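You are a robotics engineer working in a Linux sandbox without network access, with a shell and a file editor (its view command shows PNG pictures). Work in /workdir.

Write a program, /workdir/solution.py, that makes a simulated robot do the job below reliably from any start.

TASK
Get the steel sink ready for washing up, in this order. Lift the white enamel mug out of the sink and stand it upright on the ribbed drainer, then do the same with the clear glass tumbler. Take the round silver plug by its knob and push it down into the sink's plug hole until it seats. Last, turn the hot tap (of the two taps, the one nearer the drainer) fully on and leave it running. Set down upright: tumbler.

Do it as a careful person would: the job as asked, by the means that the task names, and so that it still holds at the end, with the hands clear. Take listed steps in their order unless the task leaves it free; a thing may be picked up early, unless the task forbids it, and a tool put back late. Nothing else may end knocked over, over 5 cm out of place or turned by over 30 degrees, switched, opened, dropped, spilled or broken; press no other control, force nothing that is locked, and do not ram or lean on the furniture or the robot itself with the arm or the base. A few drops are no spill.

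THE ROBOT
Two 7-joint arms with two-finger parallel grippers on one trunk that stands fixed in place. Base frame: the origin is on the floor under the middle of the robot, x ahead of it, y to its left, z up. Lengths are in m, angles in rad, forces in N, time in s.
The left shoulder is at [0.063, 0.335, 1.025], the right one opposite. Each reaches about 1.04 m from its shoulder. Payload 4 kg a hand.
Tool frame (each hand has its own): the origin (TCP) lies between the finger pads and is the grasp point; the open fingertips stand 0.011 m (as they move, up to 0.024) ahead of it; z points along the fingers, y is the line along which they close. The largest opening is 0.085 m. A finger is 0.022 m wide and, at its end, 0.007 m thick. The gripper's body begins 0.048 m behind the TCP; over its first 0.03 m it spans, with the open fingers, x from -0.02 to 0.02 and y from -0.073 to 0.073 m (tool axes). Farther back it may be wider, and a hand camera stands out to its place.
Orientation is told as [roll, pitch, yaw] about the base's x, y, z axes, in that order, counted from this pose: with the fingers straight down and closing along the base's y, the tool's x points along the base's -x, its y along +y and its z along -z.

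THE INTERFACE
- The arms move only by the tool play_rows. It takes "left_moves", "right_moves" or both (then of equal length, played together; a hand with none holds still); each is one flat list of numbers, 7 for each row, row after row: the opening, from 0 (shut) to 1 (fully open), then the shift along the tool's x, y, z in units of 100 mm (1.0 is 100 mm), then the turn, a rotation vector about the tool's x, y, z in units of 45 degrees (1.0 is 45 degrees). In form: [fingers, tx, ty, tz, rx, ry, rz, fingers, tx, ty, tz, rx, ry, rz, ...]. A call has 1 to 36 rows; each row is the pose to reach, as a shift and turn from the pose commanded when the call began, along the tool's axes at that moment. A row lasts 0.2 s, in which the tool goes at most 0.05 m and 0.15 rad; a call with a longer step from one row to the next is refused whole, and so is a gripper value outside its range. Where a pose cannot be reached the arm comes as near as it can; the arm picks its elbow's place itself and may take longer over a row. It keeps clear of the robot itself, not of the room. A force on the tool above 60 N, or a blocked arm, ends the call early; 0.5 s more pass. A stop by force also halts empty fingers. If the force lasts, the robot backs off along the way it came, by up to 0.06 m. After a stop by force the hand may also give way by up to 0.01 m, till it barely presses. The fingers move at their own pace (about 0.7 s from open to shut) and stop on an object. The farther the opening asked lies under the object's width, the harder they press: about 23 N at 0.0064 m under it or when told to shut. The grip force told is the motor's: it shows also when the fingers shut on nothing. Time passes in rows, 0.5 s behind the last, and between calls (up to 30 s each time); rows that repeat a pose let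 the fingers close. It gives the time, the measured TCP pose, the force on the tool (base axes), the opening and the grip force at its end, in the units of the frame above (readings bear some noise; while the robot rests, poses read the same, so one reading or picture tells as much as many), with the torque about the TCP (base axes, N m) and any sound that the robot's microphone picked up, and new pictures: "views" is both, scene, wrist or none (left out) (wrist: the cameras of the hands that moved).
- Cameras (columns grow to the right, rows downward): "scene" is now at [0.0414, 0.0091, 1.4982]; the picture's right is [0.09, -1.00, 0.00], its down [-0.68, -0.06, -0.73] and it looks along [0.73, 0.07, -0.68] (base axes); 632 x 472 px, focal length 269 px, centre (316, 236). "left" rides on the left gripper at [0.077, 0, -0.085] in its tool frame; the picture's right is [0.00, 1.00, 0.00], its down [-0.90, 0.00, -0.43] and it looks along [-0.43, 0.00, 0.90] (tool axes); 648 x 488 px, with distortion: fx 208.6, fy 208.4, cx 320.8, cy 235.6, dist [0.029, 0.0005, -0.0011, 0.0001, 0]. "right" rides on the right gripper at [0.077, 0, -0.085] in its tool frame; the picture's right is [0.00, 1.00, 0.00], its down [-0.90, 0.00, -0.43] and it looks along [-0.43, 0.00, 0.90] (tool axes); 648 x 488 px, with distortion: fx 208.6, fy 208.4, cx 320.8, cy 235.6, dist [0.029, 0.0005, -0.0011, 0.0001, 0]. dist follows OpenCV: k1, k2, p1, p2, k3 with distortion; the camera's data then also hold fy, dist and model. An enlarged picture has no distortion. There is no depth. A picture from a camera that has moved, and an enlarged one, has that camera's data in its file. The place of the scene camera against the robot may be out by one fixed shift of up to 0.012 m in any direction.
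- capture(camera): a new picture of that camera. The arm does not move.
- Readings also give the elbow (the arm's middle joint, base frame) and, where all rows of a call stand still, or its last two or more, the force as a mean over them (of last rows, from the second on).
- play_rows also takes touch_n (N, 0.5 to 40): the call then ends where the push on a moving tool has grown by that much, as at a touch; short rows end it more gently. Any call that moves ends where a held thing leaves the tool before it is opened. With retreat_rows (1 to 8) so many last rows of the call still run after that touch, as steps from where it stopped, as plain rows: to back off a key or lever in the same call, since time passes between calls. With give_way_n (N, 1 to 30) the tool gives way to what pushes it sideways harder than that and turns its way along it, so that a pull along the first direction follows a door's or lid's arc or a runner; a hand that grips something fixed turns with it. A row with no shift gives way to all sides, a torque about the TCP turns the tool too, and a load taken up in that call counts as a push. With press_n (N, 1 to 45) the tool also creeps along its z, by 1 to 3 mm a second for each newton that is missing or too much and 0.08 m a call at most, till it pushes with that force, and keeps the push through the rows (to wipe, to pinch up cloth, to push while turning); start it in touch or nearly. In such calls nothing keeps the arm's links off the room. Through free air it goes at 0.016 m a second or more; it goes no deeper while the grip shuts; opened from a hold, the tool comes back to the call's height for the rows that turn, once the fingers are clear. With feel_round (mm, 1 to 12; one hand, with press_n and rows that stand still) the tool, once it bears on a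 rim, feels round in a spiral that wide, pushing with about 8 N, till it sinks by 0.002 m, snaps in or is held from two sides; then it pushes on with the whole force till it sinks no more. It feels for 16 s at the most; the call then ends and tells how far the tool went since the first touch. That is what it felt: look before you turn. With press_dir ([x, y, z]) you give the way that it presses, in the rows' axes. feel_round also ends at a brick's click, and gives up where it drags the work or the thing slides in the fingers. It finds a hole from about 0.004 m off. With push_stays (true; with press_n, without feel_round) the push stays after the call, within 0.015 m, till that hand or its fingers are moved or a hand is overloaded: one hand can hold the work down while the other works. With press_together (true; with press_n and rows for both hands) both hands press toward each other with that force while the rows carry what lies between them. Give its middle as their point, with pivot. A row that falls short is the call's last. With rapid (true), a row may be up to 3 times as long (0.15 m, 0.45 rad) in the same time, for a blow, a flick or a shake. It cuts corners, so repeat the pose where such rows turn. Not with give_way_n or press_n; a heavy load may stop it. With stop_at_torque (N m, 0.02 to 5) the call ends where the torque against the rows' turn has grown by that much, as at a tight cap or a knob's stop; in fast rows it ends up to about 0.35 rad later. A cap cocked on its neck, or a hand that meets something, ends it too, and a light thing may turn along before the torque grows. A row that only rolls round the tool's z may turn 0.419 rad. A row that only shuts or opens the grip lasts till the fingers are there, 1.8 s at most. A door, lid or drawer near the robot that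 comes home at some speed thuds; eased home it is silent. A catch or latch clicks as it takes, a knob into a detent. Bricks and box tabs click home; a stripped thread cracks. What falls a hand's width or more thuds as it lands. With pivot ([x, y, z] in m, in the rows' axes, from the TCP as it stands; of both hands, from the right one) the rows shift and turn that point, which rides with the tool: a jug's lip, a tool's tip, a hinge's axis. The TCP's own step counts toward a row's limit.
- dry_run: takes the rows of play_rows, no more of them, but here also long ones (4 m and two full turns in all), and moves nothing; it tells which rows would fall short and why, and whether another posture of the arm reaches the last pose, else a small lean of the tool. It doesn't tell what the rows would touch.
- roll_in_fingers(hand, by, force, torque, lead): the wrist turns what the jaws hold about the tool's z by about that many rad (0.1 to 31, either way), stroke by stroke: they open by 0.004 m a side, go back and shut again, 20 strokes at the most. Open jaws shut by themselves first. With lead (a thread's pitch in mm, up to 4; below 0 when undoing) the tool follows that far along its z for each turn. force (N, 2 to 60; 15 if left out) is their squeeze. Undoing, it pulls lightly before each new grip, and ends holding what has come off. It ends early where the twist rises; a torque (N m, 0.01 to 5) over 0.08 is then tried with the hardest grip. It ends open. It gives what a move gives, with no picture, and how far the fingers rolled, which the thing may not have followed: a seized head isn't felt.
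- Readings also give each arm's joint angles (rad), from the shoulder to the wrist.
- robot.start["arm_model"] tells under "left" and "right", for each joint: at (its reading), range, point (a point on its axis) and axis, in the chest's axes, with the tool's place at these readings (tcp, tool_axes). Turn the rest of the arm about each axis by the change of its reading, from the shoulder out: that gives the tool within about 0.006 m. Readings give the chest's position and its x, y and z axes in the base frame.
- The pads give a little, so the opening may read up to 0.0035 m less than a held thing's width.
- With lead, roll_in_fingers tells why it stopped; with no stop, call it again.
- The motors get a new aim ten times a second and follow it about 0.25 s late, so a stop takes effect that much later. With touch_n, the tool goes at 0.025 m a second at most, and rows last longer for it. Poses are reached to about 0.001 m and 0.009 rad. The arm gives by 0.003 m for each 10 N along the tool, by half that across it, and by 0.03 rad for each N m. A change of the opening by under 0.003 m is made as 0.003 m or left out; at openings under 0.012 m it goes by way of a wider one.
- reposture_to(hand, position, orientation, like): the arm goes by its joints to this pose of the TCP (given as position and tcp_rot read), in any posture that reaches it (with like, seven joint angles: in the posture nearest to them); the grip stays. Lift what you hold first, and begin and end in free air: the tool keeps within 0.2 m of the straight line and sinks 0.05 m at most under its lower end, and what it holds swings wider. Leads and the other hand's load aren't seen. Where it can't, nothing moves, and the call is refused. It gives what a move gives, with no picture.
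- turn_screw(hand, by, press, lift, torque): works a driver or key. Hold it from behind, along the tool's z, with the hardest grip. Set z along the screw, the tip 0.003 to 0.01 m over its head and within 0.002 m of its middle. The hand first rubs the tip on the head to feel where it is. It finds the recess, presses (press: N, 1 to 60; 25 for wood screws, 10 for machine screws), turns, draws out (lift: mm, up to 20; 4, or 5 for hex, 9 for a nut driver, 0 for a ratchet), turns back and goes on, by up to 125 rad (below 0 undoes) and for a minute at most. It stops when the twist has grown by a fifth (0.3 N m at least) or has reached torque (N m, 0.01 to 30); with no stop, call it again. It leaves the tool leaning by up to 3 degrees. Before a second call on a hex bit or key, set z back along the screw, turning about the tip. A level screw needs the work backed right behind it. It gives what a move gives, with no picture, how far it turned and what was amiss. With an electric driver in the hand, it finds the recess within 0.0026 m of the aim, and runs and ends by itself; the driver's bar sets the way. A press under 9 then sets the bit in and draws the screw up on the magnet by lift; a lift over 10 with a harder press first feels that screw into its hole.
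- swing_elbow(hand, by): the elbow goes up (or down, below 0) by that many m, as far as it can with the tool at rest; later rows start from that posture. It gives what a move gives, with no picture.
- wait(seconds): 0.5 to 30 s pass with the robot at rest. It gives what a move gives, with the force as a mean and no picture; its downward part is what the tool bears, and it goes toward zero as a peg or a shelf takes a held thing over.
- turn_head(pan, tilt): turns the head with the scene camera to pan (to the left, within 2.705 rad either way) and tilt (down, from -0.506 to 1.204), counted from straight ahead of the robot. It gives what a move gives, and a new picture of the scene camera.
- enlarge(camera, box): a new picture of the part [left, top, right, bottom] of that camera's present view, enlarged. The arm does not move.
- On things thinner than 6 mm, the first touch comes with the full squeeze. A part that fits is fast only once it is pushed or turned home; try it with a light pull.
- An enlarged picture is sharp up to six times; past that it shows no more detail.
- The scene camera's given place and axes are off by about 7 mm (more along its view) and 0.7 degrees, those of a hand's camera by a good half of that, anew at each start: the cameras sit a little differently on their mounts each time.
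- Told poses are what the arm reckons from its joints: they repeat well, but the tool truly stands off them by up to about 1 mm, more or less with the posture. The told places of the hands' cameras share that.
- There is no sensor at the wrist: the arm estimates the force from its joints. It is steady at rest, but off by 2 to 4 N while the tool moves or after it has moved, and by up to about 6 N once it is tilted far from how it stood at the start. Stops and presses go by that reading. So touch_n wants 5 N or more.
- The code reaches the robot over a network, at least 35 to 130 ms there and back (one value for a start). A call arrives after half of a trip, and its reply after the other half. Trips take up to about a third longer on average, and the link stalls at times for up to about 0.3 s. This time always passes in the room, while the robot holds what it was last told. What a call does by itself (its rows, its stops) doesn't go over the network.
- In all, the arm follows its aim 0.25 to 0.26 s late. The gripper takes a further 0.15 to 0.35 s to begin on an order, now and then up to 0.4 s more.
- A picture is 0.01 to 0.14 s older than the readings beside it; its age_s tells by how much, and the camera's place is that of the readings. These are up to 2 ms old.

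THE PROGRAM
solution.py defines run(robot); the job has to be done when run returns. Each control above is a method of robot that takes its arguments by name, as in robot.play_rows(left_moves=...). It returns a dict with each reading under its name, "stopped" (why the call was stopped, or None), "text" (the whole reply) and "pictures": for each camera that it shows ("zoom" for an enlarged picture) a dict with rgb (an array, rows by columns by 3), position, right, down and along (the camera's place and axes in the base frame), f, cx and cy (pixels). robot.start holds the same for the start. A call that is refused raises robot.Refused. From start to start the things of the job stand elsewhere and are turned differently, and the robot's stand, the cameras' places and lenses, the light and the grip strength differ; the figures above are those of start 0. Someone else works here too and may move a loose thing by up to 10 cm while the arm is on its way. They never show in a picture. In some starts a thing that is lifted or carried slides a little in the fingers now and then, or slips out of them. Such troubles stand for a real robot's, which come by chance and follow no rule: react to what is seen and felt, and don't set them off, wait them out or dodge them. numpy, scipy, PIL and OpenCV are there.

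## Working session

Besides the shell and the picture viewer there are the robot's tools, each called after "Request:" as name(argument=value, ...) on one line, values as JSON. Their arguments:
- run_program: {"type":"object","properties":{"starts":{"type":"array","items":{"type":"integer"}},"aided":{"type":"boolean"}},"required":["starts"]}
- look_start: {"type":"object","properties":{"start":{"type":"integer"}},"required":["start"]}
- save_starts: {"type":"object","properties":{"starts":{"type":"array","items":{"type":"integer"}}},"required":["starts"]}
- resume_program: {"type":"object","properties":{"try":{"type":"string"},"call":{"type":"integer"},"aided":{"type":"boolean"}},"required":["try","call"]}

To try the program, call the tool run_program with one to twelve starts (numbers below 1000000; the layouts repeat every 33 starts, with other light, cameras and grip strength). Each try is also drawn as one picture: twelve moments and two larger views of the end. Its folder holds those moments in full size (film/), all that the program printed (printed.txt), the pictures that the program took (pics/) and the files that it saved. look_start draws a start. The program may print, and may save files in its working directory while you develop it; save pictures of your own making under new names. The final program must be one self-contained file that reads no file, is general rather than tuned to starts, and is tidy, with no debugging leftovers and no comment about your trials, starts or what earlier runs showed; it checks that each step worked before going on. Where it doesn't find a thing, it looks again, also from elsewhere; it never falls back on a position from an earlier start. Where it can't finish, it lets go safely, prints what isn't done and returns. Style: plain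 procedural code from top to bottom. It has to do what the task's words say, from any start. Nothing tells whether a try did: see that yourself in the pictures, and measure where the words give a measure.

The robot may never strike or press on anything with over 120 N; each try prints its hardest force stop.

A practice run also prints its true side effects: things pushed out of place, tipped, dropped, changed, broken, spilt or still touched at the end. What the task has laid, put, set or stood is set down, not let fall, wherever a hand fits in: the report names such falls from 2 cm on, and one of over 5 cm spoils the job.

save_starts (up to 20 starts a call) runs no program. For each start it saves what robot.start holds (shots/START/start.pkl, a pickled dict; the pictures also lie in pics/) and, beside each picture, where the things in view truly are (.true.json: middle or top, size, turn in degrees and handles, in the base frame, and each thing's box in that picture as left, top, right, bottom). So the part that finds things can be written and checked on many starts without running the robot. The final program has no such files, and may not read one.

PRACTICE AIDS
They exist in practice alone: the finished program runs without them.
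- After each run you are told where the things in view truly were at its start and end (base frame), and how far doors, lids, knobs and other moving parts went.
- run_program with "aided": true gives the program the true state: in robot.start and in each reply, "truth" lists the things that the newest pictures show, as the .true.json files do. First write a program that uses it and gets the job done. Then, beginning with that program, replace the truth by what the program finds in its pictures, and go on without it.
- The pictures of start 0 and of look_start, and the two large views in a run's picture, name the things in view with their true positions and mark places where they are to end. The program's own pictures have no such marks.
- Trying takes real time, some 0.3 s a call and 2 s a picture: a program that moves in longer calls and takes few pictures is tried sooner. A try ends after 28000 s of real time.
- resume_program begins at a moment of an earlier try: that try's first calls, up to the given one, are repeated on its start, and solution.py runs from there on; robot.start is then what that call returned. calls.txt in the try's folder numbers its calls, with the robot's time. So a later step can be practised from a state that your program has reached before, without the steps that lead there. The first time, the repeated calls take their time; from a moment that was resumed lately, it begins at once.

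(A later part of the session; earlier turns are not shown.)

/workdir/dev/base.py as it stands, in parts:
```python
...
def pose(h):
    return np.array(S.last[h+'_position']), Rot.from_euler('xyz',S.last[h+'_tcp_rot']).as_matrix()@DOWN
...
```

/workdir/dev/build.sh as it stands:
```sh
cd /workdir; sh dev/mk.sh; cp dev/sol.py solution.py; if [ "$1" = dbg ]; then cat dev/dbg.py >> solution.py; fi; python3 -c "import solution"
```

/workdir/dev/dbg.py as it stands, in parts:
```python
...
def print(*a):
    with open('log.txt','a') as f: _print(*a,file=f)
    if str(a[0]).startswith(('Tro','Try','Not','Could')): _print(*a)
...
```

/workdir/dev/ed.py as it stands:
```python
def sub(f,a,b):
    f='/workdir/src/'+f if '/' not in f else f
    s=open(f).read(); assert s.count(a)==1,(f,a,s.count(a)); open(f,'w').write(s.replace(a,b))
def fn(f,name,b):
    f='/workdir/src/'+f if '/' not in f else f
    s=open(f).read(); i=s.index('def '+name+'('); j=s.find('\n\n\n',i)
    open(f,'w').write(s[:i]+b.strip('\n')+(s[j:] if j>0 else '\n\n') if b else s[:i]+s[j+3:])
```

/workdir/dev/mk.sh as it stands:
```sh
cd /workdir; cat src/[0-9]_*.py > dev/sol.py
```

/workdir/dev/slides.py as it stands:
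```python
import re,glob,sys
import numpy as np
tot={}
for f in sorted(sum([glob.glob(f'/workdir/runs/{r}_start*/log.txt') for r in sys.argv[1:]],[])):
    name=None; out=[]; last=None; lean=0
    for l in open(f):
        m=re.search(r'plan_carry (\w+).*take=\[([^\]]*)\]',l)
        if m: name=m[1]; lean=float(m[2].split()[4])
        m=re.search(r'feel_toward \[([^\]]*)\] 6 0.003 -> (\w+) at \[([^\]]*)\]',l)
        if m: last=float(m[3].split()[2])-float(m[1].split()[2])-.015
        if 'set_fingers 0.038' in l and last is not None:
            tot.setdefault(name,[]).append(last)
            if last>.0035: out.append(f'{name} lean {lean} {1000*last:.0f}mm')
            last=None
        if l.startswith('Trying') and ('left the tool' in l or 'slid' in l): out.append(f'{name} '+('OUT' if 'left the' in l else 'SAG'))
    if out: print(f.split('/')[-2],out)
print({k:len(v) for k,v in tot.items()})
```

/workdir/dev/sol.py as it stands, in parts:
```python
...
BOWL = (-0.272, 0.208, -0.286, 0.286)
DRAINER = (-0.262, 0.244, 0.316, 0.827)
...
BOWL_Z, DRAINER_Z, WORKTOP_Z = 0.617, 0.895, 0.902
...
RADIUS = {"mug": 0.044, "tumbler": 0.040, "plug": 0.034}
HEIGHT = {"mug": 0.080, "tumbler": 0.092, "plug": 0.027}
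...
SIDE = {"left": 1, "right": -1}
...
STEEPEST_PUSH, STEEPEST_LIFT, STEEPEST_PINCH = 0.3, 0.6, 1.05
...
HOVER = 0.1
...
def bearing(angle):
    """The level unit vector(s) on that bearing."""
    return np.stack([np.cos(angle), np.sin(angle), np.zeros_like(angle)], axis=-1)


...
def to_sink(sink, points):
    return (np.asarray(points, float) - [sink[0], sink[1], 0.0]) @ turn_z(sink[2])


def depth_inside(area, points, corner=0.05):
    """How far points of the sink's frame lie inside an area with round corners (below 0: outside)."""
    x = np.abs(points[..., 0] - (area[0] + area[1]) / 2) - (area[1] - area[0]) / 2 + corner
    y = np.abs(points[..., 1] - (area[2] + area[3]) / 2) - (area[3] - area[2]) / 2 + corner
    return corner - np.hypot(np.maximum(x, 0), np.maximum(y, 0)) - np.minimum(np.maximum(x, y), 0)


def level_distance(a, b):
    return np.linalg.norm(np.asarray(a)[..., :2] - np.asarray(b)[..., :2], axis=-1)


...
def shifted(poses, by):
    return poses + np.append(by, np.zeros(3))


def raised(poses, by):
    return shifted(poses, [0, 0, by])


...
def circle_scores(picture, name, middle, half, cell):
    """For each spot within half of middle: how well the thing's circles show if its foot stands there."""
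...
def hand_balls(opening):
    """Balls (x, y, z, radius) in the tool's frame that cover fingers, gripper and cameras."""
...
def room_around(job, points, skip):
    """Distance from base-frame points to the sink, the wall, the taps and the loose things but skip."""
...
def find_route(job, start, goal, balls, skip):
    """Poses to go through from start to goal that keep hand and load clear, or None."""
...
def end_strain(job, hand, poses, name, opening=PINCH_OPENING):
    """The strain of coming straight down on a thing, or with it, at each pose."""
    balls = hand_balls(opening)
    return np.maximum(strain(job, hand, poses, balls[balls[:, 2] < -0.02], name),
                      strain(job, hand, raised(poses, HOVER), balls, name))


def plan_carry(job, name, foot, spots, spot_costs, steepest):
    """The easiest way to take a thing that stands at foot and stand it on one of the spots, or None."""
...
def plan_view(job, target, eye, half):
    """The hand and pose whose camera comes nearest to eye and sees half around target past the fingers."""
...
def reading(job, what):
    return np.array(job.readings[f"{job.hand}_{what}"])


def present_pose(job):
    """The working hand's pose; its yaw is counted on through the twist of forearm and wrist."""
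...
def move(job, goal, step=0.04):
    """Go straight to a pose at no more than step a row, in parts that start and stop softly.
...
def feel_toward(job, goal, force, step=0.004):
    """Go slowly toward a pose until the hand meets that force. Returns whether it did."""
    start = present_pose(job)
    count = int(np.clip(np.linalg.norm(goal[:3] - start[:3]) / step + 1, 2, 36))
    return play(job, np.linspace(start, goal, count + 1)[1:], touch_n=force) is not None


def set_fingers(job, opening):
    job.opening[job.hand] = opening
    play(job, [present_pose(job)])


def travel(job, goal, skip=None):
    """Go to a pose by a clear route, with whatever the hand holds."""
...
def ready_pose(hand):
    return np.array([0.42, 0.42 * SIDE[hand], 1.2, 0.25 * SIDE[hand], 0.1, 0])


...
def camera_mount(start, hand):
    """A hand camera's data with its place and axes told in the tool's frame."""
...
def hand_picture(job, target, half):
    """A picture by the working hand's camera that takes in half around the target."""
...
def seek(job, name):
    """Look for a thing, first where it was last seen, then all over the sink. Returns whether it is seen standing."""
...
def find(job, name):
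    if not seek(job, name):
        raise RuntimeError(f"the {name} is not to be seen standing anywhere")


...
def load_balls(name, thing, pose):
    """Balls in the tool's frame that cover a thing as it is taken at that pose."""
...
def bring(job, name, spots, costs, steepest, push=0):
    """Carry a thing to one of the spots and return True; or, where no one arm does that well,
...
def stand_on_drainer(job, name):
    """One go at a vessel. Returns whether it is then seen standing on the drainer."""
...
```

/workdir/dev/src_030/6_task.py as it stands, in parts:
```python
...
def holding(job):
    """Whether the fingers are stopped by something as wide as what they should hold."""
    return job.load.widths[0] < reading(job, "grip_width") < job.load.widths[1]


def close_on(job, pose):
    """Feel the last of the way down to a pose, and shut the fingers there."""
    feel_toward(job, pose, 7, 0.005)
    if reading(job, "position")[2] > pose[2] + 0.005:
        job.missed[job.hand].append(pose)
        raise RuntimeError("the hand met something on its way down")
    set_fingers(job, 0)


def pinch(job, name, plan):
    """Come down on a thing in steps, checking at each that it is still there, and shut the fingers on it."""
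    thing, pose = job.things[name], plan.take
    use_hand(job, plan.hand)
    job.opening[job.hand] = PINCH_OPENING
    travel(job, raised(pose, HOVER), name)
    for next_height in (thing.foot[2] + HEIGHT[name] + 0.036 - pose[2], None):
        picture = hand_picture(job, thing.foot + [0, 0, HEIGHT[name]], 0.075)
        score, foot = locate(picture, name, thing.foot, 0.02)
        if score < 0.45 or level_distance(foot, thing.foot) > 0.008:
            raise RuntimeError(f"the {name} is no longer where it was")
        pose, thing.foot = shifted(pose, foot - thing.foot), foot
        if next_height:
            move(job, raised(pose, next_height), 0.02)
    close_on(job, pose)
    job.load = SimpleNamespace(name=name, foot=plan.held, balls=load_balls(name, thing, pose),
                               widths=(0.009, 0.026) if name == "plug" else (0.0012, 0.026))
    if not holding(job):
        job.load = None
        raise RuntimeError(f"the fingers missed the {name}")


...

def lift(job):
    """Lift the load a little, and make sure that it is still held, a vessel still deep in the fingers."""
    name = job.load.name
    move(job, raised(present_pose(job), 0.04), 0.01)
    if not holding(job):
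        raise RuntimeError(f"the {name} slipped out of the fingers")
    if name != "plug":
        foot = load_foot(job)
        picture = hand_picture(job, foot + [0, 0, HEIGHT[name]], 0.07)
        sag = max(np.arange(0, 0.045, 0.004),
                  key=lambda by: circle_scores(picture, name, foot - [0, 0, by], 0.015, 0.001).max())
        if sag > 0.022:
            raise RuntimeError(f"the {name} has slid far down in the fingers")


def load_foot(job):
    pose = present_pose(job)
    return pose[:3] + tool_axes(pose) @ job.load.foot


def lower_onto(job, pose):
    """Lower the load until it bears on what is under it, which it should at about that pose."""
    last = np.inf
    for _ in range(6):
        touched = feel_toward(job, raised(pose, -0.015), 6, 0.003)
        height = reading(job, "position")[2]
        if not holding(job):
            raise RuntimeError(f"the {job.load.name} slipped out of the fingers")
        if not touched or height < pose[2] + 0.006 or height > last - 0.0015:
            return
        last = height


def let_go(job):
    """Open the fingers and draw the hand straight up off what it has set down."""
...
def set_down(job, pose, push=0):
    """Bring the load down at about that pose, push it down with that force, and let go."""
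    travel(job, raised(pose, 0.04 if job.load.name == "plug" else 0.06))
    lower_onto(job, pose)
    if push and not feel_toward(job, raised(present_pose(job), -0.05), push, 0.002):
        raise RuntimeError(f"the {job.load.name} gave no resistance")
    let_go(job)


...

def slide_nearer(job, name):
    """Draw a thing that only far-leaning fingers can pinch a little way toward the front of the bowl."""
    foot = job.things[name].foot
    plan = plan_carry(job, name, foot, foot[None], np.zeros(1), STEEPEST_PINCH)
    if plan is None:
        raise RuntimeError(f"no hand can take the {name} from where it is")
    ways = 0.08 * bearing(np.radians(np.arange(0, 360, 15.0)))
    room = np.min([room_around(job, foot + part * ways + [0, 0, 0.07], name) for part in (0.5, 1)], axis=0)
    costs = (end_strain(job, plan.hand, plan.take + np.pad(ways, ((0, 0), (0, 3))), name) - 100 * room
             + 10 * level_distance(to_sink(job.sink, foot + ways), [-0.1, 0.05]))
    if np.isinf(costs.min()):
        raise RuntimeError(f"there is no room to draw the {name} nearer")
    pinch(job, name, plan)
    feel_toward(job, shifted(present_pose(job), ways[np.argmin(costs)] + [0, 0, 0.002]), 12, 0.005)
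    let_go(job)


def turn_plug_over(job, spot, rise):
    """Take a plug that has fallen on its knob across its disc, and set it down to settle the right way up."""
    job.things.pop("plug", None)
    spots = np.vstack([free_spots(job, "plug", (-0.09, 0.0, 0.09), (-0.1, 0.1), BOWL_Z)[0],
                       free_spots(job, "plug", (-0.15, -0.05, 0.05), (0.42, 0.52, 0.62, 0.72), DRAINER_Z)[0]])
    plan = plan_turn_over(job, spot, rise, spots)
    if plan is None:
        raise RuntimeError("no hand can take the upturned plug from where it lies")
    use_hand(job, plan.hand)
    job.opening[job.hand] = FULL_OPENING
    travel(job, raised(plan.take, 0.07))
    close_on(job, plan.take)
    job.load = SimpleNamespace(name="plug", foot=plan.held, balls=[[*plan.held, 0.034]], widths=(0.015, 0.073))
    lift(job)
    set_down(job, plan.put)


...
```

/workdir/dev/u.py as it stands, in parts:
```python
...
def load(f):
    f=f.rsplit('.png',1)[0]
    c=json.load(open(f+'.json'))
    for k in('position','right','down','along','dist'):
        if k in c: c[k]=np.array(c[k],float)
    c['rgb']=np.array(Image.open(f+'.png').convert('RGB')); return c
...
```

```bash
cd /workdir && python3 - <<'E'
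import sys; sys.path.insert(0,'dev')
from ed import *
f='6_task.py'
fn(f,'close_on','''
def feel_down_to(job, pose):
    """Feel the way down to a pose; nothing should be met before it."""
    feel_toward(job, pose, 7, 0.005)
    if reading(job, "position")[2] > pose[2] + 0.005:
        job.missed[job.hand].append(pose)
        raise RuntimeError("the hand met something on its way down")
''')
sub(f,'''    for next_height in (thing.foot[2] + HEIGHT[name] + 0.036 - pose[2], None):''','''    for next_height in (thing.foot[2] + HEIGHT[name] + 0.036 - pose[2], 0):''')
sub(f,'''        if next_height:
            move(job, raised(pose, next_height), 0.02)
    close_on(job, pose)
''','''        feel_down_to(job, raised(pose, next_height))
    set_fingers(job, 0)
''')
sub(f,'''    travel(job, raised(plan.take, 0.07))
    close_on(job, plan.take)
''','''    travel(job, raised(plan.take, HOVER))
    feel_down_to(job, plan.take)
    set_fingers(job, 0)
''')
fn(f,'lift','''
def lift(job):
    """Lift the load straight up, making sure early on that it is still held, a vessel still deep in the fingers."""
    name, start = job.load.name, present_pose(job)
    move(job, raised(start, 0.04), 0.01)
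    if not holding(job):
        raise RuntimeError(f"the {name} slipped out of the fingers")
    if name != "plug":
        foot = load_foot(job)
        picture = hand_picture(job, foot + [0, 0, HEIGHT[name]], 0.07)
        sag = max(np.arange(0, 0.045, 0.004),
                  key=lambda by: circle_scores(picture, name, foot - [0, 0, by], 0.015, 0.001).max())
        if sag > 0.022:
            raise RuntimeError(f"the {name} has slid far down in the fingers")
    move(job, raised(start, HOVER), 0.02)
''')
sub(f,'''        if not touched or height''','''        if height > pose[2] + 0.06:
            job.missed[job.hand].append(pose)
            raise RuntimeError(f"the {job.load.name} met something on its way down")
        if not touched or height''')
sub(f,'''raised(pose, 0.04 if job.load.name == "plug" else 0.06))''','''raised(pose, HOVER))''')
fn(f,'slide_nearer','''
def slide(job, name, ways, way_costs):
    """Draw a thing over the steel by the best of the ways that leave it room."""
    foot = job.things[name].foot
    plan = plan_carry(job, name, foot, foot[None], np.zeros(1), STEEPEST_PINCH)
    if plan is None:
        raise RuntimeError(f"no hand can take the {name} from where it is")
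    room = np.min([room_around(job, foot + part * ways + [0, 0, 0.07], name) for part in (0.5, 1)], axis=0)
    costs = end_strain(job, plan.hand, plan.take + np.pad(ways, ((0, 0), (0, 3))), name) - 100 * room + way_costs
    if np.isinf(costs.min()):
        raise RuntimeError(f"there is no room to draw the {name} along")
    pinch(job, name, plan)
    feel_toward(job, shifted(present_pose(job), ways[np.argmin(costs)] + [0, 0, 0.002]), 12, 0.005)
    let_go(job)


def neighbours(job, name, within):
    """The other things that stand within that distance of a thing, the nearest first."""
    gaps = {other: np.linalg.norm(thing.foot - job.things[name].foot) for other, thing in job.things.items()}
    return sorted((other for other in gaps if other != name and gaps[other] < within), key=gaps.get)


def ease(job, name):
    """For a thing that no hand can carry off: draw away a vessel that crowds it on the drainer,
    or else draw the thing itself toward the front of the bowl."""
    foot, crowding = job.things[name].foot, neighbours(job, name, 0.19)
    ways = 0.07 * bearing(np.radians(np.arange(0, 360, 15.0)))
    if name == "plug" and crowding:
        ends = job.things[crowding[0]].foot + ways
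        well_inside = depth_inside(DRAINER, to_sink(job.sink, ends)) > 0.06
        slide(job, crowding[0], ways, np.where(well_inside, -10 * level_distance(ends, foot), np.inf))
    else:
        slide(job, name, ways, 10 * level_distance(to_sink(job.sink, foot + ways), [-0.1, 0.05]))
''')
sub(f,'''    foot = job.things[name].foot
    direct = plan''','''    for other in neighbours(job, name, 0.25):
        seek(job, other)
    foot = job.things[name].foot
    direct = plan''')
sub(f,'''        slide_nearer(job, name)''','''        ease(job, name)''')
E
sh dev/build.sh dbg; awk 'length>120{print FILENAME": "FNR}' src/*.py; cd dev; (for a in "plug" "tumbler" "plug d"; do (python3 cov.py $a > "/tmp/cov_$a.txt" &) ; done; sleep 100; tail -n 9 /tmp/cov_*.txt); nproc
```

```text
==> /tmp/cov_plug d.txt <==
 0.204  l6 l5 l5 l5 l5 l4 l5 | -- -- -- -- -- rd rb | lc lb lb la la la la | lb la la la la lb lb
 0.143  l4 l3 l2 l1 l1 l1 l1 | -- -- -- -- rd rb r9 | la l9 l8 l8 l7 l7 l8 | l8 l8 l7 l7 l8 l8 l9
 0.082  l2 l0 l0 l0 l0 l0 l0 | -- -- -- re rc ra r8 | l8 l7 l6 l5 l5 l5 l5 | l6 l5 l5 l5 l5 l6 l7
 0.021  l0 l0 l0 l0 l0 l0 l0 | -- -- -- rd ra r8 r6 | l6 l5 l4 l3 l3 l3 l3 | l4 l3 l3 l3 l3 l4 l5
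-0.039  l0 l0 l0 l0 l0 l0 l0 | -- -- re rc r9 r7 r5 | l3 l2 l1 l1 l0 l0 l1 | l1 l1 l0 l0 l1 l1 l2
-0.100  l0 l0 l0 l0 l0 l0 l0 | -- le rd ra r8 r5 r3 | l1 l0 l0 l0 l0 l0 l0 | l0 l0 l0 l0 l0 l0 l0
-0.161  l0 l0 l0 l0 l0 l0 l0 | le lc lb r9 r7 r4 r2 | l0 l0 l0 l0 l0 l0 l0 | l0 l0 l0 l0 l0 l0 l0
-0.222  l0 l0 l0 l0 l0 l0 l0 | lb la l9 l8 r6 r3 r1 | l0 l0 l0 l0 l0 l0 l0 | l0 l0 l0 l0 l0 l0 r0

==> /tmp/cov_plug.txt <==
 0.168  l9 la la la lb lb -- | r9 ra ra ra ra ra r9 | rc lb rb ra ra ra r9 | ra ra ra ra ra ra r9
 0.111  l9 l2 l6 l5 l6 l8 lc | ra r6 r5 r5 r6 r2 r9 | ra l6 r6 r5 r6 r5 r9 | r9 r6 r5 r5 r5 r5 r9
 0.054  la l1 l3 l2 l4 l7 lb | rb r2 r3 r1 r3 r1 rb | ra l4 r4 r2 r3 r1 ra | ra r3 r2 r1 r2 r2 ra
-0.003  la l0 l0 l0 l2 l5 lb | ra r0 r0 r0 r0 r0 ra | ra l2 r1 r0 r0 r0 rb | ra r0 r0 r0 r0 r0 ra
-0.061  la l0 l0 l0 l1 l3 la | ra r0 r0 r0 r0 r0 ra | ra l0 r0 r0 r0 r0 ra | ra r0 r0 r0 r0 r0 ra
-0.118  la l0 l0 l0 l0 l2 la | ra r0 r0 r0 r0 r0 ra | ra r0 r0 r0 r0 r0 ra | ra r0 r0 r0 r0 r0 ra
-0.175  l9 l0 l0 l0 l0 l0 la | ra r0 r0 r0 r0 r0 ra | ra r0 r0 r0 r0 r0 ra | ra r0 r0 r0 r0 r0 ra
-0.232  -- l9 la la la l9 l9 | r9 ra ra r9 r9 -- -- | r9 r9 ra r9 r9 ra r9 | r9 r9 r9 r8 r8 r9 r9

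==> /tmp/cov_tumbler.txt <==
 0.162  la l1 l8 l9 la la -- | ra r9 r7 r9 r7 r1 ra | la ra ra r9 r8 r9 ra | ra r9 ra r9 r8 r9 ra
 0.107  l0 l2 l8 l4 l8 l8 lb | r7 r3 r8 r3 r4 r3 r0 | ra l6 r8 r4 r8 r4 r7 | r7 r5 r8 r3 r8 r4 r7
 0.051  l0 l0 l2 l0 l3 l6 la | r0 r0 r1 r0 r1 r0 r0 | r7 l3 r3 r2 r1 r0 r1 | r6 r2 r0 r0 r0 r0 r2
-0.004  l0 l0 l0 l0 l1 l5 l8 | r0 r0 r0 r0 r0 r0 r0 | l0 l0 r0 r0 r0 r0 r0 | r0 r0 r0 r0 r0 r0 r0
-0.060  l0 l0 l0 l0 l0 l3 l7 | r0 r0 r0 r0 r0 r0 r0 | l0 r0 r0 r0 r0 r0 r0 | r0 r0 r0 r0 r0 r0 r0
-0.115  l0 l0 l0 l0 l0 l0 l5 | r0 r0 r0 r0 r0 r0 r0 | r0 r0 r0 r0 r0 r0 r0 | r0 r0 r0 r0 r0 r0 r0
-0.171  l0 l0 l0 l0 l0 l0 l9 | r0 r0 r0 r0 r0 r0 r0 | r0 r0 r0 r0 r0 r0 r0 | r0 r0 r0 r0 r0 r0 r0
-0.226  l8 l0 l0 l0 l0 l0 la | ra r0 r0 r0 r0 r0 ra | ra r0 r0 r0 r0 r0 ra | ra r0 r0 r0 r0 r0 ra
2
```

```bash
cd /workdir && cat dev/lst.py; head -c 700 shots/0/pics/000_scene.true.json; ls shots | tr '\n' ' '; grep -l "bring" dev/t*.py dev/slides.py
```

```text
import json,pickle,sys,glob,os,numpy as np
for i in sorted(int(os.path.basename(p)) for p in glob.glob('shots/*')):
    T={}
    for c in ['scene','left','right']:
        for t in json.load(open(f'shots/{i}/pics/000_{c}.true.json'))['things']: T[t['name']]=t
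    s=pickle.load(open(f'shots/{i}/start.pkl','rb'))
    h=T['catering sink plug hole']; a=np.radians(h['yaw']+90); R=np.array([[np.cos(a),np.sin(a)],[-np.sin(a),np.cos(a)]])
    loc=lambda p: np.round(R@(np.array(p[:2])-h['top'][:2]),3).tolist()
    print(i,'hole',h['top'],h['yaw']+90,'pan',s['head pan, tilt'][0],'mug',loc(T['enamel mug']['centre']),T['enamel mug']['yaw']-h['yaw']-90,'tum',loc(T['tumbler']['centre']),'plug',loc(T['plug']['centre']),'tap',loc(T['hot tap head']['centre']), [n for n in T if n not in('enamel mug','tumbler','plug','hot tap head','catering sink plug hole','catering sink drainer')], {t.get('tilt') for t in T.values()})
{"time_s": 0.0, "things": [{"name": "enamel mug", "centre": [0.789, -0.281, 0.657], "size": [0.118, 0.086, 0.08], "yaw": -101.0, "tilt": 0, "foot_top_z": [0.617, 0.697], "handles": [[0.779, -0.337, 0.668]], "box": [389, 257, 420, 286]}, {"name": "catering sink drainer", "top": [0.725, 0.345, 0.895], "size": [0.509, 0.51], "yaw": -90.0}, {"name": "tumbler", "centre": [0.586, -0.375, 0.663], "size": [0.08, 0.078, 0.092], "yaw": -20.0, "tilt": 0, "foot_top_z": [0.617, 0.709], "box": [431, 302, 457, 313]}, {"name": "plug", "centre": [0.668, 0.269, 0.908], "size": [0.068, 0.068, 0.027], "yaw": -82.0, "tilt": 0, "foot_top_z": [0.895, 0.922], "handles": [[0.668, 0.269, 0.917]], "box": [244, 233, 260 1 10 11 12 13 14 15 16 17 18 19 2 20 21 22 23 24 25 26 27 28 29 3 30 31 32 33 4 45 5 6 7 78 8 9 
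```

```bash
cd /workdir && cat > dev/mc.py <<'E'
"""offline planning check: all layouts, things displaced at random"""
import os; os.environ['OMP_NUM_THREADS']='1'; os.environ['OPENBLAS_NUM_THREADS']='1'
import sys,json,pickle; sys.path.insert(0,'/workdir/dev')
import sol
from sol import *
np.set_printoptions(precision=3,suppress=True,linewidth=200)
def layout(i):
    T={}
    for c in ['scene','left','right']:
        for t in json.load(open(f'/workdir/shots/{i}/pics/000_{c}.true.json'))['things']: T[t['name']]=t
    s=pickle.load(open(f'/workdir/shots/{i}/start.pkl','rb'))
    h=T['catering sink plug hole']; th={}
    for n,k in (('mug','enamel mug'),('tumbler','tumbler'),('plug','plug')):
        c=np.array(T[k]['centre']); c[2]=DRAINER_Z if n=='plug' else BOWL_Z; y=np.radians(T[k]['yaw'])
        if n=='mug': c-=.016*bearing(y)
        th[n]=SimpleNamespace(foot=c,handle=y if n=='mug' else None)
    return SimpleNamespace(missed={'left':[],'right':[]},sink=np.array([*h['top'][:2],np.radians(h['yaw']+90)]),hand='right',things=th,hole=np.array(h['top']),mounts={k:camera_mount(s,k) for k in SIDE},log=[],load=None,pose=ready_pose('right'))
def go(job,hand,goal,balls,skip=None):
    if hand!=job.hand:
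        if find_route(job,job.pose,ready_pose(job.hand),hand_balls(.085),None) is None: raise RuntimeError('no way home')
        job.hand=hand; job.pose=ready_pose(hand)
    if find_route(job,job.pose,goal,balls,skip) is None: raise RuntimeError('no route')
    job.pose=goal
def seek(job,name):
    top=job.things[name].foot+[0,0,HEIGHT[name]]
    h,p=plan_view(job,top,top+[0,0,.25],.09); go(job,h,p,hand_balls(.085)); return True
def pinch(job,name,plan): go(job,plan.hand,raised(plan.take,HOVER),hand_balls(.044),name); job.pose=plan.take; job.cur=name
def carry(job,name,plan,push=0):
    pinch(job,name,plan); t=job.things[name]; job.pose=raised(plan.take,HOVER)
    go(job,plan.hand,raised(plan.put,HOVER),np.vstack([hand_balls(.015),load_balls(name,t,plan.take)]),name)
    job.things[name]=SimpleNamespace(foot=plan.spot.copy(),handle=None if t.handle is None else t.handle+plan.put[3]-plan.take[3])
    job.log.append(f'{name[0]}{plan.hand[0].upper()}{plan.cost:.1f}')
def feel(job,goal,*a):
    d=goal[:3]-job.pose[:3]; d[2]=0; job.things[job.cur].foot=job.things[job.cur].foot+d; job.pose=raised(goal,HOVER); job.log.append('slide-'+job.cur)
sol.seek=seek; sol.carry=carry; sol.pinch=pinch; sol.feel_toward=feel; sol.let_go=lambda j:None; sol.present_pose=lambda j:j.pose
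def shove(job,name,rng):
    t=job.things[name]; A=BOWL if t.foot[2]<.7 else DRAINER
    for _ in range(100):
        f=t.foot+rng.uniform(.03,.1)*bearing(rng.uniform(0,6.28))
        if depth_inside(A,to_sink(job.sink,f))>RADIUS[name]+.01 and all(np.linalg.norm(f-o.foot)>.1 for k,o in job.things.items() if k!=name):
            t.foot=f; job.log.append(f'*{name[0]}{to_sink(job.sink,f)[:2]}'); return
def plug(job): seek(job,'plug'); return bring(job,'plug',job.hole[None],np.zeros(1),STEEPEST_PUSH)
def trial(i,seed):
    job=layout(i); rng=np.random.default_rng(seed*100+i)
    for name,step in (('mug',lambda:stand_on_drainer(job,'mug')),('tumbler',lambda:stand_on_drainer(job,'tumbler')),('plug',lambda:plug(job))):
        if seed:
            shove(job,name,rng)
            if name=='plug': shove(job,rng.choice(['mug','tumbler']),rng)
        for _ in range(6):
            try:
                if step(): break
            except RuntimeError as e:
                job.log.append(f'<{e}>')
                if job.log[-2:-1]==job.log[-1:]: return False,job
        else: return False,job
    return True,job
if __name__=='__main__':
    for seed in eval(sys.argv[1]):
        for i in eval(sys.argv[2]):
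            ok,job=trial(i,seed); print('ok  ' if ok else 'FAIL',seed,i,*job.log,flush=True)
E
time (python3 dev/mc.py [0] "range(0,33,2)" > /tmp/mc0a.txt & python3 dev/mc.py [0] "range(1,33,2)" > /tmp/mc0b.txt; wait); cat /tmp/mc0a.txt /tmp/mc0b.txt
```

```text
ok   0 0 mR1.3 tR0.1 tL0.1 pL0.1 pR0.1
ok   0 2 mL0.6 tR0.1 tL0.1 pL0.1 pR0.1
ok   0 4 mR1.3 tL0.8 pR0.6
ok   0 6 mR1.0 tR0.6 pL0.2 pR0.1
ok   0 8 mL0.5 tL0.8 pL0.6
ok   0 10 mL0.2 tR0.5 pL0.1 pR0.1
ok   0 12 mL0.1 tL0.0 pL0.0
ok   0 14 mL0.4 tR1.1 pR0.2
ok   0 16 mL0.3 tR0.7 pL0.1 pR0.1
ok   0 18 mL1.1 tL0.8 pL0.1 pR0.1
ok   0 20 mR0.9 tL0.2 pL0.2 pR0.1
ok   0 22 mL0.4 tR0.7 pL0.4 pR0.1
ok   0 24 mR1.0 tR0.5 tL0.1 pL0.4 pR0.1
ok   0 26 mL0.1 tR0.9 pL0.6
ok   0 28 mL0.1 tR0.7 pL0.1 pR0.1
ok   0 30 mL0.2 tR0.6 pL0.5 pR0.1
ok   0 32 mL0.2 tR0.8 pL0.5 pR0.1
ok   0 1 mR1.0 tL0.2 pR0.3
ok   0 3 mL0.6 tR1.1 pL0.6
ok   0 5 mL0.2 tR0.6 pL0.1 pR0.1
ok   0 7 mL0.1 tR1.0 tL0.5 pL0.6
ok   0 9 mR1.2 tR0.8 pL0.1 pR0.1
ok   0 11 mR0.5 mL0.1 tL0.2 pL0.6
ok   0 13 mL0.5 tR0.8 pR0.1
ok   0 15 mR1.2 tL0.5 pR0.6
ok   0 17 mL0.2 tR0.6 tL0.5 pL0.1 pR0.1
ok   0 19 mR0.7 mL0.4 tL0.3 pL0.1 pR0.1
ok   0 21 mL0.6 tR1.0 pL0.1 pR0.1
ok   0 23 mL0.9 tR1.1 pL0.1 pR0.1
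ok   0 25 mR1.2 tL0.5 pL0.3 pR0.1
ok   0 27 mR0.9 tR0.2 tL0.2 pR0.5
ok   0 29 mL0.2 tL0.7 pL0.2 pR0.1
ok   0 31 mR0.8 tR1.0 pR1.5 pR0.0
real	0m21.638s
user	0m38.487s
sys	0m1.869s
```

```bash
cd /workdir; time (python3 dev/mc.py "range(1,11)" "range(0,33,2)" > /tmp/mc1a.txt & python3 dev/mc.py "range(1,11)" "range(1,33,2)" > /tmp/mc1b.txt; wait); cat /tmp/mc1a.txt /tmp/mc1b.txt > /tmp/mc1.txt; grep -c ^ok /tmp/mc1.txt; grep -c slide /tmp/mc1.txt; grep FAIL /tmp/mc1.txt | cut -c1-300
```

```text
330
1
real	3m22.672s
user	6m6.852s
sys	0m18.059s
```

```bash
cd /workdir && grep slide /tmp/mc1.txt; (python3 dev/mc.py "range(11,130)" "[31]" > /tmp/mc2a.txt & python3 dev/mc.py "range(11,70)" "[12,14]" > /tmp/mc2b.txt; wait); cat /tmp/mc2a.txt /tmp/mc2b.txt > /tmp/mc2.txt; grep -c ^ok /tmp/mc2.txt; grep slide /tmp/mc2.txt | grep ^ok| cut -c1-250 | head -12; grep FAIL /tmp/mc2.txt | cut -c1-330
```

```text
ok   8 31 *m[-0.074  0.118] mR0.8 *t[-0.146 -0.207] tR0.8 *p[-0.073  0.571] *t[-0.146  0.452] slide-tumbler pR1.2 pR0.0
233
ok   13 31 *m[0.026 0.128] mR0.8 *t[-0.221 -0.133] tR1.0 *p[-0.045  0.512] *t[-0.18   0.468] slide-mug slide-mug pR1.4 pR0.0
ok   16 31 *m[-0.063  0.109] mR0.8 *t[-0.115 -0.185] tR0.7 *p[-0.05   0.596] *t[-0.175  0.492] slide-tumbler pR1.6 pR0.0
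ok   17 31 *m[0.019 0.089] mR0.8 *t[-0.15  -0.121] tR0.7 *p[-0.124  0.524] *m[-0.     0.497] slide-tumbler pR1.2 pR0.0
ok   21 31 *m[-0.052  0.051] mR0.8 *t[-0.149 -0.231] tR0.9 *p[-0.09   0.586] *t[-0.145  0.487] slide-tumbler pR1.4 pR0.0
ok   22 31 *m[0.069 0.081] mR0.8 *t[-0.108 -0.202] tR0.7 *p[-0.138  0.525] *m[-0.016  0.443] slide-tumbler pR1.0 pR0.0
ok   23 31 *m[ 0.04  -0.001] mR0.8 *t[-0.218 -0.235] tR1.4 tR0.7 *p[-0.137  0.509] *m[-0.015  0.443] slide-tumbler pR1.2 pR0.0
ok   24 31 *m[-0.079  0.02 ] mR0.8 *t[-0.196 -0.174] tR0.8 *p[-0.121  0.515] *t[-0.138  0.415] slide-tumbler pR1.2 pR0.0
ok   28 31 *m[0.034 0.128] mR0.8 *t[-0.162 -0.174] tR0.8 *p[-0.034  0.537] *t[-0.17   0.443] slide-mug slide-mug pR1.2 pR0.0
ok   33 31 *m[-0.004  0.117] mR0.8 *t[-0.153 -0.159] tR0.8 *p[-0.103  0.506] *m[0.026 0.444] slide-tumbler pR1.7 pR0.0
ok   41 31 *m[-0.053  0.064] mR0.8 *t[-0.181 -0.109] tR0.7 *p[-0.048  0.53 ] *m[-0.041  0.423] slide-mug pR1.4 pR0.0
ok   48 31 *m[0.045 0.028] mR0.8 *t[-0.162 -0.127] tR0.7 *p[-0.045  0.535] *t[-0.193  0.487] slide-mug slide-mug pR1.2 pR0.0
ok   55 31 *m[-0.119  0.052] mR0.8 *t[-0.127 -0.219] tR0.7 *p[-0.048  0.584] *t[-0.114  0.444] slide-tumbler pR1.2 pR0.0
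FAIL 26 31 *m[-0.001  0.104] mR0.8 *t[-0.143 -0.138] tR0.7 *p[-0.13   0.509] *m[-0.053  0.384] <there is no room to draw the tumbler along> <there is no room to draw the tumbler along>
FAIL 30 31 *m[-0.015  0.107] mR0.8 *t[-0.116 -0.221] tR0.7 *p[-0.08   0.547] *t[-0.201  0.452] slide-mug slide-tumbler slide-mug slide-mug slide-mug slide-mug
FAIL 70 31 *m[-0.081  0.081] mR0.8 *t[-0.2   -0.144] tR0.8 *p[-0.03  0.55] *m[-0.069  0.421] <there is no room to draw the mug along> <there is no room to draw the mug along>
FAIL 119 31 *m[0.002 0.102] mR0.8 *t[-0.221 -0.221] tR1.3 tR0.7 *p[-0.089  0.499] *m[-0.071  0.381] <there is no room to draw the mug along> <there is no room to draw the mug along>
```

```bash
cd /workdir && python3 - <<'E'
import sys; sys.path.insert(0,'dev')
from ed import *
f='6_task.py'
fn(f,'neighbours','''
def neighbours(job, name, within):
    return [other for other, thing in job.things.items()
            if other != name and np.linalg.norm(thing.foot - job.things[name].foot) < within]
''')
fn(f,'ease','''
def ease(job, name):
    """For a thing that no hand can carry off: draw away a vessel that stands in the hand's way on the drainer,
    or else draw the thing itself toward the front of the bowl."""
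    foot, crowding = job.things[name].foot, neighbours(job, name, 0.19)
    ways = np.vstack([length * bearing(np.radians(np.arange(0, 360, 15.0))) for length in (0.04, 0.08)])
    if name == "plug" and crowding:
        under_hand = foot - 0.06 * bearing(np.arctan2(foot[1], foot[0]))
        vessel = min(crowding, key=lambda other: level_distance(job.things[other].foot, under_hand))
        ends = job.things[vessel].foot + ways
        well_inside = depth_inside(DRAINER, to_sink(job.sink, ends)) > 0.06
        slide(job, vessel, ways, np.where(well_inside, -20 * level_distance(ends, under_hand), np.inf))
    else:
        slide(job, name, ways, 10 * level_distance(to_sink(job.sink, foot + ways), [-0.1, 0.05]))
''')
E
sh dev/build.sh dbg; (python3 dev/mc.py "range(11,70)" "[31]" > /tmp/mc2a.txt & python3 dev/mc.py "range(70,130)" "[31]" > /tmp/mc2b.txt; wait); cat /tmp/mc2a.txt /tmp/mc2b.txt > /tmp/mc2.txt; grep -c ^ok /tmp/mc2.txt; grep -c slide /tmp/mc2.txt; grep -c "slide.*slide" /tmp/mc2.txt; grep FAIL /tmp/mc2.txt | cut -c1-330
```

```text
119
30
3
```

```bash
cd /workdir && cat > dev/exp7.py <<'E'

_sp=seat_plug; _nb=neighbours; _S={'set':False,'blind':0}
def neighbours(job,name,within):
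    if _S['blind']>0: _S['blind']-=1; return []
    return _nb(job,name,within)
def seat_plug(job):
    if not _S['set']:
        _S['set']=True
        find(job,'plug'); p=job.things['plug'].foot
        v=min(('mug','tumbler'),key=lambda o:level_distance(job.things[o].foot,p*[.85,.85,1])); find(job,v)
        old=job.things[v]
        spots=p-0.1*bearing(np.arctan2(p[1],p[0])+np.linspace(-.6,.6,7))
        plan=plan_carry(job,v,old.foot,spots,np.abs(np.linspace(-.6,.6,7)),.6)
        print('Try: crowd with',v,plan is not None)
        if plan: carry(job,v,plan); job.things[v]=old; _S['blind']=1
    return _sp(job)
_ease=ease
def ease(job,name): print('Try: ease',name); _ease(job,name)
E
sh dev/mk.sh; cat dev/sol.py dev/exp7.py dev/dbg.py > solution.py; python3 -c "import solution"; python3 dev/lst.py | awk '{print $1,$(NF-8),$0}' | sed -E 's/^([0-9]+) .*plug (\[[^]]*\]).*/\1 \2/' | tr '\n' ';'
```

```text
0 [-0.062, 0.497];1 [-0.194, 0.359];2 [-0.163, 0.484];3 [-0.01, 0.502];4 [-0.167, 0.444];5 [-0.206, 0.58];6 [-0.15, 0.605];7 [-0.095, 0.392];8 [-0.229, 0.539];9 [-0.123, 0.547];10 [-0.188, 0.624];11 [-0.025, 0.518];12 [-0.208, 0.472];13 [-0.219, 0.375];14 [-0.174, 0.343];15 [-0.13, 0.415];16 [-0.233, 0.606];17 [-0.06, 0.426];18 [-0.067, 0.412];19 [-0.087, 0.441];20 [-0.134, 0.55];21 [-0.183, 0.545];22 [0.042, 0.385];23 [-0.083, 0.338];24 [0.029, 0.529];25 [0.006, 0.509];26 [0.009, 0.354];27 [-0.102, 0.409];28 [-0.05, 0.514];29 [-0.049, 0.409];30 [0.069, 0.448];31 [-0.123, 0.557];32 [0.046, 0.438];33 [-0.062, 0.497];45 [-0.208, 0.472];78 [-0.209, 0.472];
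```

Request:
run_program(starts=[31,30,24,22], aided=true)

```text
start 31: the program ran to its end; ended at 376 s after 220 calls; force stops 0; side effects: none; picture: runs/033_start31/film.png
truly, at the start (base frame, m): enamel mug middle [0.611, -0.462, 0.657], turned 42.0 degrees; tumbler middle [0.298, -0.555, 0.663], turned 96.0 degrees; plug middle [0.875, -0.054, 0.908], turned -80.0 degrees; catering sink plug hole top [0.568, -0.535, 0.617], turned -135.0 degrees; hot tap head middle [0.815, -0.656, 1.073], turned to 0.0 degrees (shut 0.0, open 85.0)
truly, at the end (base frame, m): enamel mug middle [0.853, -0.237, 0.935], turned 67.0 degrees; catering sink drainer top [0.969, -0.127, 0.895], turned -135.0 degrees; tumbler middle [0.723, -0.111, 0.941], turned -93.0 degrees; plug middle [0.567, -0.535, 0.63], turned -51.0 degrees; catering sink plug hole top [0.568, -0.535, 0.617], turned -135.0 degrees; hot tap head middle [0.815, -0.656, 1.073], turned to 85.0 degrees (shut 0.0, open 85.0)
truly, parts that move: hot tap head turns from 0 (shut) to 85 (open) degrees: 0 at the start, 0 to 85 on the way, 85 at the end; cold tap head turns from 0 (shut) to 85 (open) degrees: 0 at the start, 0 to 0 on the way, 0 at the end
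Try: crowd with tumbler True
Trouble: the hand met something on its way down.
Try: ease plug

start 30: the program ran to its end; ended at 391 s after 191 calls; force stops 0; side effects: none; picture: runs/033_start30/film.png
truly, at the start (base frame, m): enamel mug middle [0.545, -0.116, 0.657], turned 3.0 degrees; catering sink drainer top [0.725, 0.345, 0.895], turned -90.0 degrees; tumbler middle [0.695, -0.341, 0.663], turned -47.0 degrees; plug middle [0.799, 0.22, 0.908], turned 167.0 degrees; catering sink plug hole top [0.73, -0.228, 0.617], turned -90.0 degrees; hot tap head middle [0.99, -0.138, 1.073], turned to 0.0 degrees (shut 0.0, open 85.0)
truly, at the end (base frame, m): enamel mug middle [0.657, 0.349, 0.935], turned 32.0 degrees; catering sink drainer top [0.725, 0.345, 0.895], turned -90.0 degrees; tumbler middle [0.703, 0.191, 0.941], turned -76.0 degrees; plug middle [0.73, -0.228, 0.63], turned 159.0 degrees; catering sink plug hole top [0.73, -0.228, 0.617], turned -90.0 degrees; hot tap head middle [0.99, -0.138, 1.073], turned to 85.0 degrees (shut 0.0, open 85.0)
truly, parts that move: hot tap head turns from 0 (shut) to 85 (open) degrees: 0 at the start, 0 to 85 on the way, 85 at the end; cold tap head turns from 0 (shut) to 85 (open) degrees: 0 at the start, 0 to 0 on the way, 0 at the end
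Try: crowd with tumbler True

start 24: the program ran to its end; ended at 424 s after 204 calls; force stops 0; side effects: none; picture: runs/033_start24/film.png
truly, at the start (base frame, m): enamel mug middle [0.829, -0.168, 0.657], turned -89.0 degrees; catering sink drainer top [0.725, 0.345, 0.895], turned -90.0 degrees; tumbler middle [0.511, -0.42, 0.663], turned 166.0 degrees; plug middle [0.759, 0.301, 0.908], turned 145.0 degrees; catering sink plug hole top [0.73, -0.228, 0.617], turned -90.0 degrees; hot tap head middle [0.99, -0.138, 1.073], turned to 0.0 degrees (shut 0.0, open 85.0)
truly, at the end (base frame, m): enamel mug middle [0.569, 0.301, 0.935], turned -42.0 degrees; catering sink drainer top [0.725, 0.345, 0.895], turned -90.0 degrees; tumbler middle [0.665, 0.262, 0.941], turned -33.0 degrees; plug middle [0.73, -0.227, 0.63], turned 105.0 degrees; catering sink plug hole top [0.73, -0.228, 0.617], turned -90.0 degrees; hot tap head middle [0.99, -0.138, 1.073], turned to 85.0 degrees (shut 0.0, open 85.0)
truly, parts that move: hot tap head turns from 0 (shut) to 85 (open) degrees: 0 at the start, 0 to 85 on the way, 85 at the end; cold tap head turns from 0 (shut) to 85 (open) degrees: 0 at the start, 0 to 0 on the way, 0 at the end
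Try: crowd with tumbler True

start 22: the program ran to its end; ended at 423 s after 201 calls; force stops 0; side effects: dirty glass broken; picture: runs/033_start22/film.png
truly, at the start (base frame, m): enamel mug middle [0.662, -0.135, 0.657], turned 111.0 degrees; catering sink drainer top [0.725, 0.395, 0.895], turned -90.0 degrees; tumbler middle [0.829, -0.203, 0.663], turned 170.0 degrees; plug middle [0.772, 0.207, 0.908], turned 174.0 degrees; catering sink plug hole top [0.73, -0.178, 0.617], turned -90.0 degrees; hot tap head middle [0.99, -0.088, 1.073], turned to 0.0 degrees (shut 0.0, open 85.0)
truly, at the end (base frame, m): enamel mug middle [0.714, 0.386, 0.935], turned 172.0 degrees; tumbler middle [-327.104, -10.3, -59.957], turned -168.0 degrees; plug middle [0.729, -0.177, 0.63], turned 154.0 degrees; catering sink plug hole top [0.73, -0.178, 0.617], turned -90.0 degrees; hot tap head middle [0.99, -0.088, 1.073], turned to 85.0 degrees (shut 0.0, open 85.0)
truly, parts that move: hot tap head turns from 0 (shut) to 85 (open) degrees: 0 at the start, 0 to 85 on the way, 85 at the end; cold tap head turns from 0 (shut) to 85 (open) degrees: 0 at the start, 0 to 0 on the way, 0 at the end
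Try: crowd with tumbler True
Trouble: stopped in row 8 (left hand): the arm was blocked (hand on something outside); the commanded pose is now the measured one.
Trouble: stopped in row 5 (left hand): the arm was blocked (hand on something outside); the commanded pose is now the measured one.
```

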